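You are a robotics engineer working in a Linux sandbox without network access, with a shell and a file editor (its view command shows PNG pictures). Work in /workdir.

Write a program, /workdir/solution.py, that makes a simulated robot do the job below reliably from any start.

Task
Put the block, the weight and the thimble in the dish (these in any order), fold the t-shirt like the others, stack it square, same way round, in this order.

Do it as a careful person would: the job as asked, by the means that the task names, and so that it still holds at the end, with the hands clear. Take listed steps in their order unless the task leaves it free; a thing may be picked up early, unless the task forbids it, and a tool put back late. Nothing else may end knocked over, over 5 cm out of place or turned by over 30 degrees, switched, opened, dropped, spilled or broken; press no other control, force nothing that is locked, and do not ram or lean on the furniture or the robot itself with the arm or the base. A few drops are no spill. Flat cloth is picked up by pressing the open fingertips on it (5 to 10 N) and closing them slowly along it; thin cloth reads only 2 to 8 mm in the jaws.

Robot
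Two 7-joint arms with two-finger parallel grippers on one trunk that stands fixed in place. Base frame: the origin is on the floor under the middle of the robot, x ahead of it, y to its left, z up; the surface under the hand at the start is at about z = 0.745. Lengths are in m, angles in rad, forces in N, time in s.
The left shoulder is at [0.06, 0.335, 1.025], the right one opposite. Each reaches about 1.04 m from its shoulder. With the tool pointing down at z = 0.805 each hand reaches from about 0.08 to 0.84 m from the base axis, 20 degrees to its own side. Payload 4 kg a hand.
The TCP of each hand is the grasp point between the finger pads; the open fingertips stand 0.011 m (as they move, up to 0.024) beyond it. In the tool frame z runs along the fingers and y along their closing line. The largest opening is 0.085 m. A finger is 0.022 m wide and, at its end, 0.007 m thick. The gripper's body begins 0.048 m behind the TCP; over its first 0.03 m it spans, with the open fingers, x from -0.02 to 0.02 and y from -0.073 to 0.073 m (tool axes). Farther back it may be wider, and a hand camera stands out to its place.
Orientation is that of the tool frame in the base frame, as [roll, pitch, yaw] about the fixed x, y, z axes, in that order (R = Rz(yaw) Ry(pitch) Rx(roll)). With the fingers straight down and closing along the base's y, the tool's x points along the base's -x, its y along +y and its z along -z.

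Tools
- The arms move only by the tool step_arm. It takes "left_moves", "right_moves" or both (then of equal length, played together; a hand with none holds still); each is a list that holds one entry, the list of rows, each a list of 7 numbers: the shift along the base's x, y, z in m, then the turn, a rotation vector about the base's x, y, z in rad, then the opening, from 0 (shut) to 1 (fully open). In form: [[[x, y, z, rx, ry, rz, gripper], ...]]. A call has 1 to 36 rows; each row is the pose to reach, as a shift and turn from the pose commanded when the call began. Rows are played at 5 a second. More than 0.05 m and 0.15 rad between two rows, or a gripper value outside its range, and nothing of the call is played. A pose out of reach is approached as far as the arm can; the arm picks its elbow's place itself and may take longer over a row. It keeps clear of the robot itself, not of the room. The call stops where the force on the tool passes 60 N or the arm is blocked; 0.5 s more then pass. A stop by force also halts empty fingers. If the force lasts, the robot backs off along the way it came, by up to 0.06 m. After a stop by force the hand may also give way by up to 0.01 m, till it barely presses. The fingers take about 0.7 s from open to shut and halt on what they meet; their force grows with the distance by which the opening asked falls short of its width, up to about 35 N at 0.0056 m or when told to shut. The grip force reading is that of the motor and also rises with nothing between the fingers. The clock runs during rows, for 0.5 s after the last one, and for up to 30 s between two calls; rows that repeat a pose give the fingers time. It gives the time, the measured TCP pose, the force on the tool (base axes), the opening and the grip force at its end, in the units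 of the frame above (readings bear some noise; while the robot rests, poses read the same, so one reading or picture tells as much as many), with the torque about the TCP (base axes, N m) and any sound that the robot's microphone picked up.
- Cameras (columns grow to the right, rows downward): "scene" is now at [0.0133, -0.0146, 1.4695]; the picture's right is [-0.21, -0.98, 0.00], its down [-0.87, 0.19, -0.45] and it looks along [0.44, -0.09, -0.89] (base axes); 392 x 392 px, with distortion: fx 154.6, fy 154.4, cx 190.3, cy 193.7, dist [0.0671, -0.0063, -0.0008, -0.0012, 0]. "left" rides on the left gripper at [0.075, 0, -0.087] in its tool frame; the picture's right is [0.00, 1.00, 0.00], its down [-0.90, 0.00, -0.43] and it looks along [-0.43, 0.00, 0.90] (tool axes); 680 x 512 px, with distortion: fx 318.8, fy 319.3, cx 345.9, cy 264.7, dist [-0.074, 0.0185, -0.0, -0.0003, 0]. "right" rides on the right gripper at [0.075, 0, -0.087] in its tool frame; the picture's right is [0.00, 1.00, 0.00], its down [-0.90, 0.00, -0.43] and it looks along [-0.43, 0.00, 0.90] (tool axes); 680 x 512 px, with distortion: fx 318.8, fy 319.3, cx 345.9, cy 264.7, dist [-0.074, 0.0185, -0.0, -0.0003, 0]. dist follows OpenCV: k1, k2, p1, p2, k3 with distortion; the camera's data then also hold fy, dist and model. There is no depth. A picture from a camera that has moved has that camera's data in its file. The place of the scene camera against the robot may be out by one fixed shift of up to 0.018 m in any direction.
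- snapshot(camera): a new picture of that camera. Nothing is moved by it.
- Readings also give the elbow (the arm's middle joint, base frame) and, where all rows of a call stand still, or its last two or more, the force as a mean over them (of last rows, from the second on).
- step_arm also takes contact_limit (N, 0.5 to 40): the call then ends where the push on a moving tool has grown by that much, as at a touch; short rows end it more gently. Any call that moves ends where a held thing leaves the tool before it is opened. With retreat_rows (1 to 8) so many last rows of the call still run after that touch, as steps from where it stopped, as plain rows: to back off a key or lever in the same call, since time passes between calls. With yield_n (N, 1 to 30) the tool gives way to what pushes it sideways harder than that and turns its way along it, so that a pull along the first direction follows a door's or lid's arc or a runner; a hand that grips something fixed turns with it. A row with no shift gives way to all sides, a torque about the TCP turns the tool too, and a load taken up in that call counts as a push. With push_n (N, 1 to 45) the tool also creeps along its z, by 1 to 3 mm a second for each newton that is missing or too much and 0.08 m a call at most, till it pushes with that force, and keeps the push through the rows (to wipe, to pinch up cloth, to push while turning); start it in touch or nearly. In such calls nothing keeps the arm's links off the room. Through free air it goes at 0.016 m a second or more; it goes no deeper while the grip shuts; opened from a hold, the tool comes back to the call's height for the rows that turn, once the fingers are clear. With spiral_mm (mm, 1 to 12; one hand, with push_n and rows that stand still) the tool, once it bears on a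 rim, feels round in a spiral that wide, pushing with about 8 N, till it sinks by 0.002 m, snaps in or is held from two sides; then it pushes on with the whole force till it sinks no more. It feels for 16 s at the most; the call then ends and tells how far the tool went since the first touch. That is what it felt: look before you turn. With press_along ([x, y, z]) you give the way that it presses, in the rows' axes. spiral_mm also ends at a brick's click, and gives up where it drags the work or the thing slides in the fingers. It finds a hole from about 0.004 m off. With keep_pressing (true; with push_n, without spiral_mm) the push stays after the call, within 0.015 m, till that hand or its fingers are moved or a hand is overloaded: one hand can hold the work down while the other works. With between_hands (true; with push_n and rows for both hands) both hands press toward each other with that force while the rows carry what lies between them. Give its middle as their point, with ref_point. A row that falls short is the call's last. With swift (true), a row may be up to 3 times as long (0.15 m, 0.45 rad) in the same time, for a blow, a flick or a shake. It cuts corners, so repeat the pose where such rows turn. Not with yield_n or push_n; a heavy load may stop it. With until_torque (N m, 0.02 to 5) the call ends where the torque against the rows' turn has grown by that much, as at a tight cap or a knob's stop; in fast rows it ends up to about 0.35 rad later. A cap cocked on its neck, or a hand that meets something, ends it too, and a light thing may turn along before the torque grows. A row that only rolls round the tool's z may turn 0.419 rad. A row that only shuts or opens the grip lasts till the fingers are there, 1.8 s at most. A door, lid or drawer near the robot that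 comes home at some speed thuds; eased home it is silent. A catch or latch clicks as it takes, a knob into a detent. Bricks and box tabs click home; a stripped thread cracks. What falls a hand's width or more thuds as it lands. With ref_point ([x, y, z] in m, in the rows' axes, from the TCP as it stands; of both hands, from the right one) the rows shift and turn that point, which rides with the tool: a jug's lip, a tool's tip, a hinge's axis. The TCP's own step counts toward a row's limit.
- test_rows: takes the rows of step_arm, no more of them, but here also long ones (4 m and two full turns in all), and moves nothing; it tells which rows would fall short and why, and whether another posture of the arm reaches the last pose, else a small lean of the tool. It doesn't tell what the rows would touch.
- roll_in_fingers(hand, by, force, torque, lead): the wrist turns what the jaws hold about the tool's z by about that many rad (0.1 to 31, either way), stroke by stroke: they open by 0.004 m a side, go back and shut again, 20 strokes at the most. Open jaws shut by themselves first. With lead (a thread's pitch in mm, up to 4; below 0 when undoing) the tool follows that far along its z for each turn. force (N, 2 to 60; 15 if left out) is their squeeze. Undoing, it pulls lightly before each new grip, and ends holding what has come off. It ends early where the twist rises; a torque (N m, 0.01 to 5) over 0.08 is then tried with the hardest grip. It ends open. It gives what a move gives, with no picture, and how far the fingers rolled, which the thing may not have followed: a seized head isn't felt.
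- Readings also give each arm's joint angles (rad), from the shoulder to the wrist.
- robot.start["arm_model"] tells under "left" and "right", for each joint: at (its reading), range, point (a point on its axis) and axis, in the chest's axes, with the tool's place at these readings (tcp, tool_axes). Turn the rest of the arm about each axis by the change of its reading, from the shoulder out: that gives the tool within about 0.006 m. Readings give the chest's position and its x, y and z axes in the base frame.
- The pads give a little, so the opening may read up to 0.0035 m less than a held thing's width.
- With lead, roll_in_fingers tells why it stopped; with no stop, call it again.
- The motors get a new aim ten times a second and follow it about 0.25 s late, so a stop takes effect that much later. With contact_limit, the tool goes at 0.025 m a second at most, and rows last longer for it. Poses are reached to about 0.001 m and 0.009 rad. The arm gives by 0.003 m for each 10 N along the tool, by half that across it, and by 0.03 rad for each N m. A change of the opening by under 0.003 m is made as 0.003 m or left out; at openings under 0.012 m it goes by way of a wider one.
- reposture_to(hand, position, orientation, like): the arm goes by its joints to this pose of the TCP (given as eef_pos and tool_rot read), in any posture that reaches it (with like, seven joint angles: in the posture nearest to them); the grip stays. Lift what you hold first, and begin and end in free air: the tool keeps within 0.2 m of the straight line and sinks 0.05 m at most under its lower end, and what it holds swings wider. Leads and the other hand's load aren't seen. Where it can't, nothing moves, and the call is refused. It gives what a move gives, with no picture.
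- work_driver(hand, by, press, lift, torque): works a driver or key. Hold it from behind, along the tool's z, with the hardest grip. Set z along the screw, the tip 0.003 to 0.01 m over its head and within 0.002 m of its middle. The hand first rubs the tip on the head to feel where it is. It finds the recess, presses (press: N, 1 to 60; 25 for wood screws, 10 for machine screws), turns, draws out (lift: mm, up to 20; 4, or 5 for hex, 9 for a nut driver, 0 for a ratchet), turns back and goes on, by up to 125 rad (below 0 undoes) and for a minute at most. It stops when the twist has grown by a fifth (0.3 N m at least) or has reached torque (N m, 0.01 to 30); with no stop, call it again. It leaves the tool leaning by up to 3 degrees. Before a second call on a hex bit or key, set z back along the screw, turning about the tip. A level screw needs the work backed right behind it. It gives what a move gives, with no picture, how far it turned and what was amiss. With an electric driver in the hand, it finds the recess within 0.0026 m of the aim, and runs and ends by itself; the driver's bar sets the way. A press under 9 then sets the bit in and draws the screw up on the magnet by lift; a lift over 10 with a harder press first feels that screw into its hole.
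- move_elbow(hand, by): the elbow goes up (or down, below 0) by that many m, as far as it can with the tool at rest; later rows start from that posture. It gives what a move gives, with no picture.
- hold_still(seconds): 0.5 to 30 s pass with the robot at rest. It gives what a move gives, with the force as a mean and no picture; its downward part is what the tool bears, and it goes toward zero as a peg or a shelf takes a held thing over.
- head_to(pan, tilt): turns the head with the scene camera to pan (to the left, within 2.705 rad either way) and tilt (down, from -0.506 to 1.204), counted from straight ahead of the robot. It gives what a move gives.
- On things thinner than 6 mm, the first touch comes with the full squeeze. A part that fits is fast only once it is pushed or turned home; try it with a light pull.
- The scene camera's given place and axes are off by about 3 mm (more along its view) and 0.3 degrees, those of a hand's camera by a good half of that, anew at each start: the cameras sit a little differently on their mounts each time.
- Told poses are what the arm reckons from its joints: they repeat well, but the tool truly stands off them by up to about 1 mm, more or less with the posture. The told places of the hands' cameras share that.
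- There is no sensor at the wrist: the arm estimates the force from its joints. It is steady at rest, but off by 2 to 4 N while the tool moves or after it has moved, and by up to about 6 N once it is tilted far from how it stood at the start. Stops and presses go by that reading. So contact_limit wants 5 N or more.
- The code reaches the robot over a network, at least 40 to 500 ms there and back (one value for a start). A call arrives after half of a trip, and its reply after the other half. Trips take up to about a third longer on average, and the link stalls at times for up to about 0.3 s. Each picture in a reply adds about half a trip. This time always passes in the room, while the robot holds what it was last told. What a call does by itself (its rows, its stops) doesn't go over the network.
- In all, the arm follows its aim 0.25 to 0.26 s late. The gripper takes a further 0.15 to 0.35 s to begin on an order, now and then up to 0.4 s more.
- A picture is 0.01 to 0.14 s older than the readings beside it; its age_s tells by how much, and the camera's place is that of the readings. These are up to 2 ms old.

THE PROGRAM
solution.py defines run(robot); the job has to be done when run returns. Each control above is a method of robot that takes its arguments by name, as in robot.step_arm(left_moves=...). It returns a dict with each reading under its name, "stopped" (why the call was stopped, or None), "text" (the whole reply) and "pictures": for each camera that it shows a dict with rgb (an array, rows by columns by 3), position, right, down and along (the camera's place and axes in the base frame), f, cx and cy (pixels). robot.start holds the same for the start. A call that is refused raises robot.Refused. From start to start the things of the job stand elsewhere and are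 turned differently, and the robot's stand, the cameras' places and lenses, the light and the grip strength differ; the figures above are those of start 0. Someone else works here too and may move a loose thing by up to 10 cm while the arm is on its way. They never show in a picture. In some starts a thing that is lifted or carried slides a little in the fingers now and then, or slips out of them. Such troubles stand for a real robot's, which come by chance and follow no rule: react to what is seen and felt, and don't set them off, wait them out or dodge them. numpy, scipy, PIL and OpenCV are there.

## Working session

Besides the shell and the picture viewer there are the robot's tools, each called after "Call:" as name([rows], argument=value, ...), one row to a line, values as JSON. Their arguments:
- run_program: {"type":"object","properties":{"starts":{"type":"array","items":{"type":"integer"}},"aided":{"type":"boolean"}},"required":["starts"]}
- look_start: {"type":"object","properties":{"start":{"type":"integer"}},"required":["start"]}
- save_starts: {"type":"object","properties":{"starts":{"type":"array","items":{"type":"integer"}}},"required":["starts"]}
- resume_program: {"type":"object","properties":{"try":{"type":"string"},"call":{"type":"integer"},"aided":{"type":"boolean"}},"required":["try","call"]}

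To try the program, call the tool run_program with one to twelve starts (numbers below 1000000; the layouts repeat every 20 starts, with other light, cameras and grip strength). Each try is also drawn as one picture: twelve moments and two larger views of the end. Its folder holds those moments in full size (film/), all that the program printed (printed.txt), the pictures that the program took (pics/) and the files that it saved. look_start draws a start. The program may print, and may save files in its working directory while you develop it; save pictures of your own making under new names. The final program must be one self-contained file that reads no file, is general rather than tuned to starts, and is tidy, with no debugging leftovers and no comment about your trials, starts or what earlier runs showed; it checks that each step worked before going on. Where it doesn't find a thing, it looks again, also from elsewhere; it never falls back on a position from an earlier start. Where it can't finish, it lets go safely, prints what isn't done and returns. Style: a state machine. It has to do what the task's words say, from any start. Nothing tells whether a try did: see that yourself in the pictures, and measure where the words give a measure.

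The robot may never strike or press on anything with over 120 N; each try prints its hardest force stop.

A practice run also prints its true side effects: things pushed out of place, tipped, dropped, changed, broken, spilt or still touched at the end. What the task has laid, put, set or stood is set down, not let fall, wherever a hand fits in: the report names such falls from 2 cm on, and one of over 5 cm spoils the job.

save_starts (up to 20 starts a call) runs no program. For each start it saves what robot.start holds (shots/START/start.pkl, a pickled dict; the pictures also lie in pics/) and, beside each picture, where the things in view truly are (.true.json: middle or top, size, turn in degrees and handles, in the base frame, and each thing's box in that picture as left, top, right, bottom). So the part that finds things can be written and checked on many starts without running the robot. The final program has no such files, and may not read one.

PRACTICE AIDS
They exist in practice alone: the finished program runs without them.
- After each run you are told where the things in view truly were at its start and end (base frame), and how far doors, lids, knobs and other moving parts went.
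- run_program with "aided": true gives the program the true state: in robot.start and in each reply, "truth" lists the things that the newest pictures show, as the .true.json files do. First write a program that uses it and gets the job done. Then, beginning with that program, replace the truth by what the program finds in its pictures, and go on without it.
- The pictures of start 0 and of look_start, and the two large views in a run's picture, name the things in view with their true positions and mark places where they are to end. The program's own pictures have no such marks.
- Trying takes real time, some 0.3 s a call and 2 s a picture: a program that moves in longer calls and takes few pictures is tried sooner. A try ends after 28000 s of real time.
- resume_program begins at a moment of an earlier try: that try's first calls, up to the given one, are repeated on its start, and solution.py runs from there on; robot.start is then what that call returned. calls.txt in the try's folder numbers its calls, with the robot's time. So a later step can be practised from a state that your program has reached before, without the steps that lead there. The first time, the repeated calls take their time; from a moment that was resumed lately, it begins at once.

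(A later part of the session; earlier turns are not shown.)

Call:
run_program(starts=[3000,3001,3002,3003,3005,3006,3007,3008,3010,3012,3014,3018])

```text
start 3000: the program ran to its end; ended at 242 s after 123 calls; force stops 0; side effects: none; picture: runs/040_start3000/film.png
truly, at the start (base frame, m): block middle [0.377, -0.117, 0.766], turned -87.0 degrees; dish top [0.397, 0.173, 0.749], turned -90.0 degrees; weight middle [0.507, -0.207, 0.765], turned 90.0 degrees; thimble middle [0.487, -0.025, 0.761], turned 93.0 degrees; yellow t-shirt middle [0.518, -0.117, 0.747], its own corners (two of the hem, then the upper outer ends) [[0.287, -0.283, 0.747], [0.287, 0.05, 0.747], [0.633, 0.136, 0.748], [0.633, -0.369, 0.748]], the middle of its top edge [0.721, -0.117, 0.747], 100% lying open; folded yellow t-shirt middle [0.424, -0.479, 0.776], turned -98.0 degrees; folded yellow t-shirt middle [0.434, -0.482, 0.755], turned -100.0 degrees; dish middle [0.397, 0.173, 0.755], turned -90.0 degrees
truly, at the end (base frame, m): block middle [0.39, 0.195, 0.766], turned 180.0 degrees; dish top [0.397, 0.173, 0.749], turned -90.0 degrees; weight middle [0.356, 0.143, 0.767], turned 90.0 degrees; thimble middle [0.444, 0.138, 0.761], turned 92.0 degrees; yellow t-shirt middle [0.409, -0.475, 0.801], its own corners (two of the hem, then the upper outer ends) [[0.523, -0.45, 0.797], [0.504, -0.528, 0.798], [0.453, -0.423, 0.808], [0.434, -0.535, 0.798]], the middle of its top edge [0.523, -0.478, 0.795], 26% lying open; folded yellow t-shirt middle [0.424, -0.479, 0.776], turned -98.0 degrees; folded yellow t-shirt middle [0.434, -0.482, 0.755], turned -100.0 degrees; dish middle [0.397, 0.173, 0.755], turned -90.0 degrees
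Done: the things are in the dish and the t-shirt is folded and stacked.

start 3001: the program ran to its end; ended at 312 s after 138 calls; force stops 0; side effects: none; picture: runs/040_start3001/film.png
truly, at the start (base frame, m): block middle [0.327, -0.217, 0.766], turned -87.0 degrees; dish top [0.347, 0.073, 0.749], turned -90.0 degrees; weight middle [0.457, -0.307, 0.765], turned 90.0 degrees; thimble middle [0.437, -0.127, 0.761], turned 90.0 degrees; yellow t-shirt middle [0.468, -0.217, 0.747], its own corners (two of the hem, then the upper outer ends) [[0.237, -0.384, 0.747], [0.237, -0.051, 0.747], [0.583, 0.035, 0.748], [0.583, -0.469, 0.748]], the middle of its top edge [0.671, -0.217, 0.747], 100% lying open; folded yellow t-shirt middle [0.392, -0.597, 0.776], turned -80.0 degrees; folded yellow t-shirt middle [0.403, -0.585, 0.755], turned -83.0 degrees; dish middle [0.347, 0.073, 0.755], turned -90.0 degrees
truly, at the end (base frame, m): block middle [0.344, 0.094, 0.766], turned -180.0 degrees; dish top [0.347, 0.073, 0.749], turned -90.0 degrees; weight middle [0.309, 0.046, 0.767], turned 86.0 degrees; yellow t-shirt middle [0.388, -0.599, 0.8], its own corners (two of the hem, then the upper outer ends) [[0.479, -0.549, 0.792], [0.494, -0.624, 0.793], [0.431, -0.546, 0.801], [0.441, -0.612, 0.795]], the middle of its top edge [0.497, -0.577, 0.789], 26% lying open; folded yellow t-shirt middle [0.392, -0.597, 0.776], turned -80.0 degrees; folded yellow t-shirt middle [0.403, -0.585, 0.755], turned -83.0 degrees; dish middle [0.347, 0.073, 0.755], turned -90.0 degrees
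clear_thing: the weight slipped out of the fingers
Done: the things are in the dish and the t-shirt is folded and stacked.

start 3002: the program ran to its end; ended at 247 s after 123 calls; force stops 0; side effects: none; picture: runs/040_start3002/film.png
truly, at the start (base frame, m): block middle [0.327, -0.067, 0.766], turned -87.0 degrees; dish top [0.347, 0.223, 0.749], turned -90.0 degrees; weight middle [0.457, -0.157, 0.765], turned 90.0 degrees; thimble middle [0.438, 0.024, 0.761], turned 101.0 degrees; yellow t-shirt middle [0.468, -0.067, 0.747], its own corners (two of the hem, then the upper outer ends) [[0.237, -0.233, 0.747], [0.236, 0.1, 0.747], [0.583, 0.186, 0.748], [0.583, -0.319, 0.748]], the middle of its top edge [0.671, -0.067, 0.747], 100% lying open; dish middle [0.347, 0.223, 0.755], turned -90.0 degrees; folded yellow t-shirt middle [0.361, -0.462, 0.776], turned -93.0 degrees; folded yellow t-shirt middle [0.371, -0.461, 0.755], turned -95.0 degrees
truly, at the end (base frame, m): block middle [0.339, 0.244, 0.766], turned 180.0 degrees; dish top [0.347, 0.223, 0.749], turned -90.0 degrees; weight middle [0.31, 0.193, 0.767], turned 90.0 degrees; thimble middle [0.392, 0.192, 0.761], turned 101.0 degrees; yellow t-shirt middle [0.352, -0.462, 0.798], its own corners (two of the hem, then the upper outer ends) [[0.452, -0.425, 0.794], [0.452, -0.505, 0.797], [0.4, -0.408, 0.8], [0.386, -0.514, 0.798]], the middle of its top edge [0.469, -0.469, 0.788], 27% lying open; folded yellow t-shirt middle [0.361, -0.462, 0.776], turned -93.0 degrees; folded yellow t-shirt middle [0.371, -0.461, 0.755], turned -95.0 degrees; dish middle [0.347, 0.223, 0.755], turned -90.0 degrees
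Done: the things are in the dish and the t-shirt is folded and stacked.

start 3003: the program ran to its end; ended at 266 s after 125 calls; force stops 0; side effects: none; picture: runs/040_start3003/film.png
truly, at the start (base frame, m): block middle [0.327, -0.117, 0.766], turned -87.0 degrees; dish top [0.347, 0.173, 0.749], turned -90.0 degrees; weight middle [0.449, -0.206, 0.765], turned 87.0 degrees; thimble middle [0.437, -0.027, 0.761], turned 90.0 degrees; yellow t-shirt middle [0.468, -0.117, 0.747], its own corners (two of the hem, then the upper outer ends) [[0.237, -0.283, 0.747], [0.237, 0.05, 0.747], [0.583, 0.136, 0.748], [0.583, -0.369, 0.748]], the middle of its top edge [0.671, -0.117, 0.747], 100% lying open; dish middle [0.347, 0.173, 0.755], turned -90.0 degrees; folded yellow t-shirt middle [0.428, -0.522, 0.776], turned -64.0 degrees; folded yellow t-shirt middle [0.435, -0.517, 0.755], turned -66.0 degrees
truly, at the end (base frame, m): block middle [0.341, 0.197, 0.766], turned 180.0 degrees; dish top [0.347, 0.173, 0.749], turned -90.0 degrees; weight middle [0.307, 0.143, 0.767], turned 86.0 degrees; thimble middle [0.394, 0.14, 0.761], turned 90.0 degrees; yellow t-shirt middle [0.407, -0.524, 0.801], its own corners (two of the hem, then the upper outer ends) [[0.474, -0.459, 0.798], [0.523, -0.513, 0.798], [0.406, -0.448, 0.807], [0.462, -0.557, 0.796]], the middle of its top edge [0.506, -0.46, 0.788], 26% lying open; folded yellow t-shirt middle [0.428, -0.522, 0.776], turned -64.0 degrees; folded yellow t-shirt middle [0.435, -0.517, 0.755], turned -66.0 degrees; dish middle [0.347, 0.173, 0.755], turned -90.0 degrees
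Done: the things are in the dish and the t-shirt is folded and stacked.

start 3005: the program ran to its end; ended at 260 s after 116 calls; force stops 0; side effects: none; picture: runs/040_start3005/film.png
truly, at the start (base frame, m): block middle [0.427, -0.067, 0.766], turned -87.0 degrees; dish top [0.447, 0.223, 0.749], turned -90.0 degrees; weight middle [0.557, -0.157, 0.765], turned 90.0 degrees; thimble middle [0.537, 0.023, 0.761], turned 90.0 degrees; yellow t-shirt middle [0.568, -0.067, 0.747], its own corners (two of the hem, then the upper outer ends) [[0.337, -0.234, 0.747], [0.337, 0.099, 0.747], [0.683, 0.185, 0.748], [0.683, -0.319, 0.748]], the middle of its top edge [0.771, -0.067, 0.747], 100% lying open; dish middle [0.447, 0.223, 0.755], turned -90.0 degrees; folded yellow t-shirt middle [0.489, -0.449, 0.776], turned -65.0 degrees; folded yellow t-shirt middle [0.496, -0.443, 0.755], turned -68.0 degrees
truly, at the end (base frame, m): block middle [0.453, 0.242, 0.766], turned 1.0 degrees; dish top [0.447, 0.223, 0.749], turned -90.0 degrees; weight middle [0.406, 0.19, 0.767], turned 88.0 degrees; thimble middle [0.496, 0.189, 0.761], turned 90.0 degrees; yellow t-shirt middle [0.485, -0.45, 0.801], its own corners (two of the hem, then the upper outer ends) [[0.555, -0.377, 0.797], [0.59, -0.443, 0.797], [0.506, -0.379, 0.803], [0.537, -0.45, 0.796]], the middle of its top edge [0.592, -0.405, 0.788], 27% lying open; folded yellow t-shirt middle [0.489, -0.449, 0.776], turned -65.0 degrees; folded yellow t-shirt middle [0.496, -0.443, 0.755], turned -68.0 degrees; dish middle [0.447, 0.223, 0.755], turned -90.0 degrees
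Done: the things are in the dish and the t-shirt is folded and stacked.

start 3006: the program ran to its end; ended at 277 s after 127 calls; force stops 0; side effects: none; picture: runs/040_start3006/film.png
truly, at the start (base frame, m): block middle [0.332, -0.068, 0.766], turned -91.0 degrees; dish top [0.347, 0.223, 0.749], turned -90.0 degrees; weight middle [0.457, -0.157, 0.765], turned 90.0 degrees; thimble middle [0.437, 0.023, 0.761], turned 90.0 degrees; yellow t-shirt middle [0.468, -0.067, 0.747], its own corners (two of the hem, then the upper outer ends) [[0.237, -0.233, 0.747], [0.236, 0.1, 0.747], [0.583, 0.186, 0.748], [0.583, -0.319, 0.748]], the middle of its top edge [0.671, -0.067, 0.747], 100% lying open; dish middle [0.347, 0.223, 0.755], turned -90.0 degrees; folded yellow t-shirt middle [0.34, -0.43, 0.776], turned -91.0 degrees; folded yellow t-shirt middle [0.35, -0.428, 0.755], turned -94.0 degrees
truly, at the end (base frame, m): block middle [0.339, 0.243, 0.766], turned 180.0 degrees; dish top [0.347, 0.223, 0.749], turned -90.0 degrees; weight middle [0.311, 0.192, 0.767], turned 90.0 degrees; thimble middle [0.393, 0.191, 0.761], turned 90.0 degrees; yellow t-shirt middle [0.339, -0.429, 0.799], its own corners (two of the hem, then the upper outer ends) [[0.437, -0.371, 0.792], [0.432, -0.496, 0.793], [0.393, -0.383, 0.8], [0.402, -0.44, 0.792]], the middle of its top edge [0.455, -0.442, 0.788], 29% lying open; folded yellow t-shirt middle [0.34, -0.43, 0.776], turned -91.0 degrees; folded yellow t-shirt middle [0.35, -0.428, 0.755], turned -94.0 degrees; dish middle [0.347, 0.223, 0.755], turned -90.0 degrees
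Done: the things are in the dish and the t-shirt is folded and stacked.

start 3007: the program ran to its end; ended at 278 s after 139 calls; force stops 0; side effects: none; picture: runs/040_start3007/film.png
truly, at the start (base frame, m): block middle [0.377, -0.167, 0.766], turned -87.0 degrees; dish top [0.397, 0.123, 0.749], turned -90.0 degrees; weight middle [0.51, -0.258, 0.765], turned 89.0 degrees; thimble middle [0.487, -0.077, 0.761], turned 90.0 degrees; yellow t-shirt middle [0.518, -0.167, 0.747], its own corners (two of the hem, then the upper outer ends) [[0.287, -0.333, 0.747], [0.287, 0.0, 0.747], [0.633, 0.086, 0.748], [0.633, -0.419, 0.748]], the middle of its top edge [0.721, -0.167, 0.747], 100% lying open; folded yellow t-shirt middle [0.502, -0.568, 0.776], turned -102.0 degrees; folded yellow t-shirt middle [0.511, -0.569, 0.755], turned -105.0 degrees; dish middle [0.397, 0.123, 0.755], turned -90.0 degrees
truly, at the end (base frame, m): block middle [0.394, 0.146, 0.766], turned -180.0 degrees; dish top [0.397, 0.123, 0.749], turned -90.0 degrees; weight middle [0.355, 0.092, 0.767], turned 90.0 degrees; yellow t-shirt middle [0.498, -0.566, 0.798], its own corners (two of the hem, then the upper outer ends) [[0.598, -0.537, 0.794], [0.586, -0.636, 0.796], [0.56, -0.534, 0.803], [0.53, -0.614, 0.801]], the middle of its top edge [0.608, -0.598, 0.788], 28% lying open; folded yellow t-shirt middle [0.501, -0.568, 0.776], turned -102.0 degrees; folded yellow t-shirt middle [0.511, -0.569, 0.755], turned -105.0 degrees; dish middle [0.397, 0.123, 0.755], turned -90.0 degrees
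clear_thing: the weight slipped out of the fingers
Done: the things are in the dish and the t-shirt is folded and stacked.

start 3008: the program ran to its end; ended at 275 s after 130 calls; force stops 0; side effects: none; picture: runs/040_start3008/film.png
truly, at the start (base frame, m): block middle [0.427, -0.217, 0.766], turned -87.0 degrees; dish top [0.447, 0.073, 0.749], turned -90.0 degrees; weight middle [0.55, -0.308, 0.765], turned 91.0 degrees; thimble middle [0.537, -0.127, 0.761], turned 90.0 degrees; yellow t-shirt middle [0.568, -0.217, 0.747], its own corners (two of the hem, then the upper outer ends) [[0.337, -0.383, 0.747], [0.337, -0.05, 0.747], [0.683, 0.036, 0.748], [0.683, -0.469, 0.748]], the middle of its top edge [0.771, -0.217, 0.747], 100% lying open; dish middle [0.447, 0.073, 0.755], turned -90.0 degrees; folded yellow t-shirt middle [0.458, -0.605, 0.776], turned -84.0 degrees; folded yellow t-shirt middle [0.47, -0.596, 0.755], turned -86.0 degrees
truly, at the end (base frame, m): block middle [0.442, 0.092, 0.766], turned 179.0 degrees; dish top [0.447, 0.073, 0.749], turned -90.0 degrees; weight middle [0.406, 0.048, 0.767], turned 91.0 degrees; thimble middle [0.498, 0.04, 0.761], turned 90.0 degrees; yellow t-shirt middle [0.455, -0.604, 0.8], its own corners (two of the hem, then the upper outer ends) [[0.547, -0.544, 0.794], [0.569, -0.638, 0.791], [0.504, -0.551, 0.805], [0.502, -0.639, 0.802]], the middle of its top edge [0.567, -0.6, 0.789], 27% lying open; folded yellow t-shirt middle [0.458, -0.605, 0.776], turned -84.0 degrees; folded yellow t-shirt middle [0.47, -0.596, 0.755], turned -86.0 degrees; dish middle [0.447, 0.073, 0.755], turned -90.0 degrees
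Done: the things are in the dish and the t-shirt is folded and stacked.

start 3010: the program ran to its end; ended at 246 s after 120 calls; force stops 0; side effects: none; picture: runs/040_start3010/film.png
truly, at the start (base frame, m): block middle [0.477, -0.167, 0.766], turned -87.0 degrees; dish top [0.497, 0.123, 0.749], turned -90.0 degrees; weight middle [0.607, -0.257, 0.765], turned 90.0 degrees; thimble middle [0.587, -0.077, 0.761], turned 90.0 degrees; yellow t-shirt middle [0.618, -0.167, 0.747], its own corners (two of the hem, then the upper outer ends) [[0.387, -0.333, 0.747], [0.387, 0.0, 0.747], [0.733, 0.086, 0.748], [0.733, -0.419, 0.748]], the middle of its top edge [0.821, -0.167, 0.747], 100% lying open; dish middle [0.497, 0.123, 0.755], turned -90.0 degrees; folded yellow t-shirt middle [0.595, -0.56, 0.776], turned -108.0 degrees; folded yellow t-shirt middle [0.604, -0.558, 0.755], turned -111.0 degrees
truly, at the end (base frame, m): block middle [0.492, 0.143, 0.766], turned 180.0 degrees; dish top [0.497, 0.123, 0.749], turned -90.0 degrees; weight middle [0.456, 0.092, 0.767], turned 92.0 degrees; thimble middle [0.547, 0.09, 0.761], turned 90.0 degrees; yellow t-shirt middle [0.619, -0.167, 0.747], its own corners (two of the hem, then the upper outer ends) [[0.388, -0.333, 0.747], [0.387, -0.001, 0.747], [0.733, 0.086, 0.747], [0.733, -0.419, 0.748]], the middle of its top edge [0.821, -0.167, 0.747], 100% lying open; dish middle [0.497, 0.123, 0.755], turned -90.0 degrees
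clear_thing: the block slipped out of the fingers
clear_thing: the hand was stopped with the weight in it
fold_left: a hand was stopped on its way
fold_left: a hand was stopped on its way
fold_left: a hand was stopped on its way
fold_left: a hand was stopped on its way
fold_left: a hand was stopped on its way
fold_left: a hand was stopped on its way
Stopped because a hand was stopped on its way. Not done: the t-shirt is not folded; the t-shirt is not stacked square on the pile.

start 3012: the program ran to its end; ended at 239 s after 122 calls; force stops 0; side effects: none; picture: runs/040_start3012/film.png
truly, at the start (base frame, m): block middle [0.477, -0.067, 0.766], turned -87.0 degrees; dish top [0.497, 0.223, 0.749], turned -90.0 degrees; weight middle [0.607, -0.157, 0.765], turned 90.0 degrees; thimble middle [0.587, 0.023, 0.761], turned 90.0 degrees; yellow t-shirt middle [0.618, -0.067, 0.747], its own corners (two of the hem, then the upper outer ends) [[0.387, -0.233, 0.747], [0.386, 0.1, 0.747], [0.733, 0.186, 0.748], [0.733, -0.319, 0.748]], the middle of its top edge [0.821, -0.067, 0.747], 100% lying open; dish middle [0.497, 0.223, 0.755], turned -90.0 degrees; folded yellow t-shirt middle [0.537, -0.447, 0.776], turned -80.0 degrees; folded yellow t-shirt middle [0.548, -0.435, 0.755], turned -83.0 degrees
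truly, at the end (base frame, m): block middle [0.504, 0.244, 0.766], turned 0.0 degrees; dish top [0.497, 0.223, 0.749], turned -90.0 degrees; weight middle [0.455, 0.197, 0.767], turned 90.0 degrees; yellow t-shirt middle [0.53, -0.443, 0.799], its own corners (two of the hem, then the upper outer ends) [[0.603, -0.359, 0.792], [0.638, -0.457, 0.791], [0.57, -0.394, 0.798], [0.59, -0.469, 0.8]], the middle of its top edge [0.646, -0.431, 0.788], 29% lying open; folded yellow t-shirt middle [0.537, -0.447, 0.776], turned -80.0 degrees; folded yellow t-shirt middle [0.548, -0.435, 0.755], turned -83.0 degrees; dish middle [0.497, 0.223, 0.755], turned -90.0 degrees
Done: the things are in the dish and the t-shirt is folded and stacked.

start 3014: the program ran to its end; ended at 212 s after 103 calls; force stops 0; side effects: none; picture: runs/040_start3014/film.png
truly, at the start (base frame, m): block middle [0.477, -0.167, 0.766], turned -87.0 degrees; dish top [0.497, 0.123, 0.749], turned -90.0 degrees; weight middle [0.61, -0.254, 0.765], turned 89.0 degrees; thimble middle [0.587, -0.077, 0.761], turned 90.0 degrees; yellow t-shirt middle [0.618, -0.167, 0.747], its own corners (two of the hem, then the upper outer ends) [[0.387, -0.333, 0.747], [0.387, 0.0, 0.747], [0.733, 0.086, 0.748], [0.733, -0.419, 0.748]], the middle of its top edge [0.821, -0.167, 0.747], 100% lying open; dish middle [0.497, 0.123, 0.755], turned -90.0 degrees; folded yellow t-shirt middle [0.581, -0.546, 0.776], turned -94.0 degrees; folded yellow t-shirt middle [0.591, -0.547, 0.755], turned -97.0 degrees
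truly, at the end (base frame, m): block middle [0.491, 0.146, 0.766], turned -180.0 degrees; dish top [0.497, 0.123, 0.749], turned -90.0 degrees; weight middle [0.457, 0.093, 0.767], turned 86.0 degrees; thimble middle [0.543, 0.091, 0.761], turned 90.0 degrees; yellow t-shirt middle [0.618, -0.167, 0.747], its own corners (two of the hem, then the upper outer ends) [[0.387, -0.333, 0.747], [0.387, 0.0, 0.747], [0.733, 0.086, 0.748], [0.733, -0.419, 0.748]], the middle of its top edge [0.821, -0.167, 0.747], 100% lying open; dish middle [0.497, 0.123, 0.755], turned -90.0 degrees
clear_thing: the hand was stopped with the weight in it
fold_left: a hand was stopped on its way
fold_left: a hand was stopped on its way
fold_left: a hand was stopped on its way
fold_left: a hand was stopped on its way
fold_left: a hand was stopped on its way
fold_left: a hand was stopped on its way
Stopped because a hand was stopped on its way. Not done: the t-shirt is not folded; the t-shirt is not stacked square on the pile.

start 3018: the program ran to its end; ended at 287 s after 122 calls; force stops 0; side effects: none; picture: runs/040_start3018/film.png
truly, at the start (base frame, m): block middle [0.477, -0.067, 0.766], turned -87.0 degrees; dish top [0.497, 0.223, 0.749], turned -90.0 degrees; weight middle [0.607, -0.157, 0.765], turned 90.0 degrees; thimble middle [0.587, 0.023, 0.761], turned 90.0 degrees; yellow t-shirt middle [0.618, -0.067, 0.747], its own corners (two of the hem, then the upper outer ends) [[0.387, -0.233, 0.747], [0.386, 0.1, 0.747], [0.733, 0.186, 0.748], [0.733, -0.319, 0.748]], the middle of its top edge [0.821, -0.067, 0.747], 100% lying open; folded yellow t-shirt middle [0.504, -0.464, 0.776], turned -81.0 degrees; folded yellow t-shirt middle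 [0.515, -0.453, 0.755], turned -83.0 degrees; dish middle [0.497, 0.223, 0.755], turned -90.0 degrees
truly, at the end (base frame, m): block middle [0.5, 0.245, 0.766], turned 0.0 degrees; dish top [0.497, 0.223, 0.749], turned -90.0 degrees; weight middle [0.453, 0.201, 0.767], turned 90.0 degrees; thimble middle [0.547, 0.19, 0.761], turned 90.0 degrees; yellow t-shirt middle [0.492, -0.464, 0.8], its own corners (two of the hem, then the upper outer ends) [[0.591, -0.404, 0.796], [0.604, -0.492, 0.794], [0.509, -0.396, 0.8], [0.545, -0.507, 0.796]], the middle of its top edge [0.602, -0.449, 0.793], 26% lying open; folded yellow t-shirt middle [0.504, -0.464, 0.776], turned -81.0 degrees; folded yellow t-shirt middle [0.515, -0.453, 0.755], turned -83.0 degrees; dish middle [0.497, 0.223, 0.755], turned -90.0 degrees
Done: the things are in the dish and the t-shirt is folded and stacked.
```

```bash
cd /workdir; ls runs | tail -15; wc -l dev/core.py; cmp dev/core.py solution.py; cat runs/040_start3010/printed.txt; cat runs/040_start3010/calls.txt | head -80
```

```text
039_start47
039_start48
039_start8
040_start3000
040_start3001
040_start3002
040_start3003
040_start3005
040_start3006
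040_start3007
040_start3008
040_start3010
040_start3012
040_start3014
040_start3018
1315 dev/core.py
clear_thing: the block slipped out of the fingers
clear_thing: the hand was stopped with the weight in it
fold_left: a hand was stopped on its way
fold_left: a hand was stopped on its way
fold_left: a hand was stopped on its way
fold_left: a hand was stopped on its way
fold_left: a hand was stopped on its way
fold_left: a hand was stopped on its way
Stopped because a hand was stopped on its way. Not done: the t-shirt is not folded; the t-shirt is not stacked square on the pile.
1 0.3 s snapshot
2 0.5 s snapshot
3 0.8 s snapshot
4 3.8 s step_arm
5 6.2 s step_arm
6 6.3 s snapshot
7 10.3 s step_arm
8 12.8 s step_arm
9 12.9 s snapshot
10 15.9 s step_arm
11 16.0 s snapshot
12 17.4 s step_arm
13 19.8 s step_arm
14 22.2 s step_arm
15 24.3 s step_arm
16 25.4 s step_arm
17 27.0 s step_arm
18 28.1 s step_arm
19 30.3 s step_arm
20 30.4 s snapshot
21 32.4 s step_arm
22 32.5 s snapshot
23 34.9 s step_arm
24 35.0 s snapshot
25 38.0 s step_arm
26 38.1 s snapshot
27 40.5 s step_arm
28 40.6 s snapshot
29 42.0 s step_arm
30 44.4 s step_arm
31 46.8 s step_arm
32 50.0 s step_arm
33 50.1 s snapshot
34 51.4 s step_arm
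35 53.7 s step_arm
36 55.1 s step_arm
37 56.4 s step_arm
38 59.5 s step_arm
39 62.7 s step_arm
40 62.8 s snapshot
41 64.2 s step_arm
42 64.4 s snapshot
43 67.0 s step_arm
44 69.7 s step_arm
45 72.8 s step_arm
46 74.5 s step_arm
47 76.1 s step_arm
48 77.5 s step_arm
49 80.0 s step_arm
50 80.1 s snapshot
51 82.2 s step_arm
52 82.3 s snapshot
53 85.6 s step_arm
54 88.1 s step_arm
55 88.2 s snapshot
56 91.1 s step_arm
57 91.2 s snapshot
58 93.6 s step_arm
59 93.8 s snapshot
60 95.9 s step_arm
61 96.0 s snapshot
62 97.4 s step_arm
63 97.6 s snapshot
64 100.1 s step_arm
65 102.5 s step_arm
66 104.7 s step_arm
67 104.8 s snapshot
68 106.1 s step_arm
69 108.3 s step_arm
70 109.8 s step_arm
71 111.0 s step_arm
72 113.7 s step_arm
73 113.8 s snapshot
74 115.3 s step_arm
75 115.4 s snapshot
76 118.0 s step_arm
77 119.8 s step_arm
78 122.3 s step_arm
79 122.4 s snapshot
80 123.7 s step_arm
```

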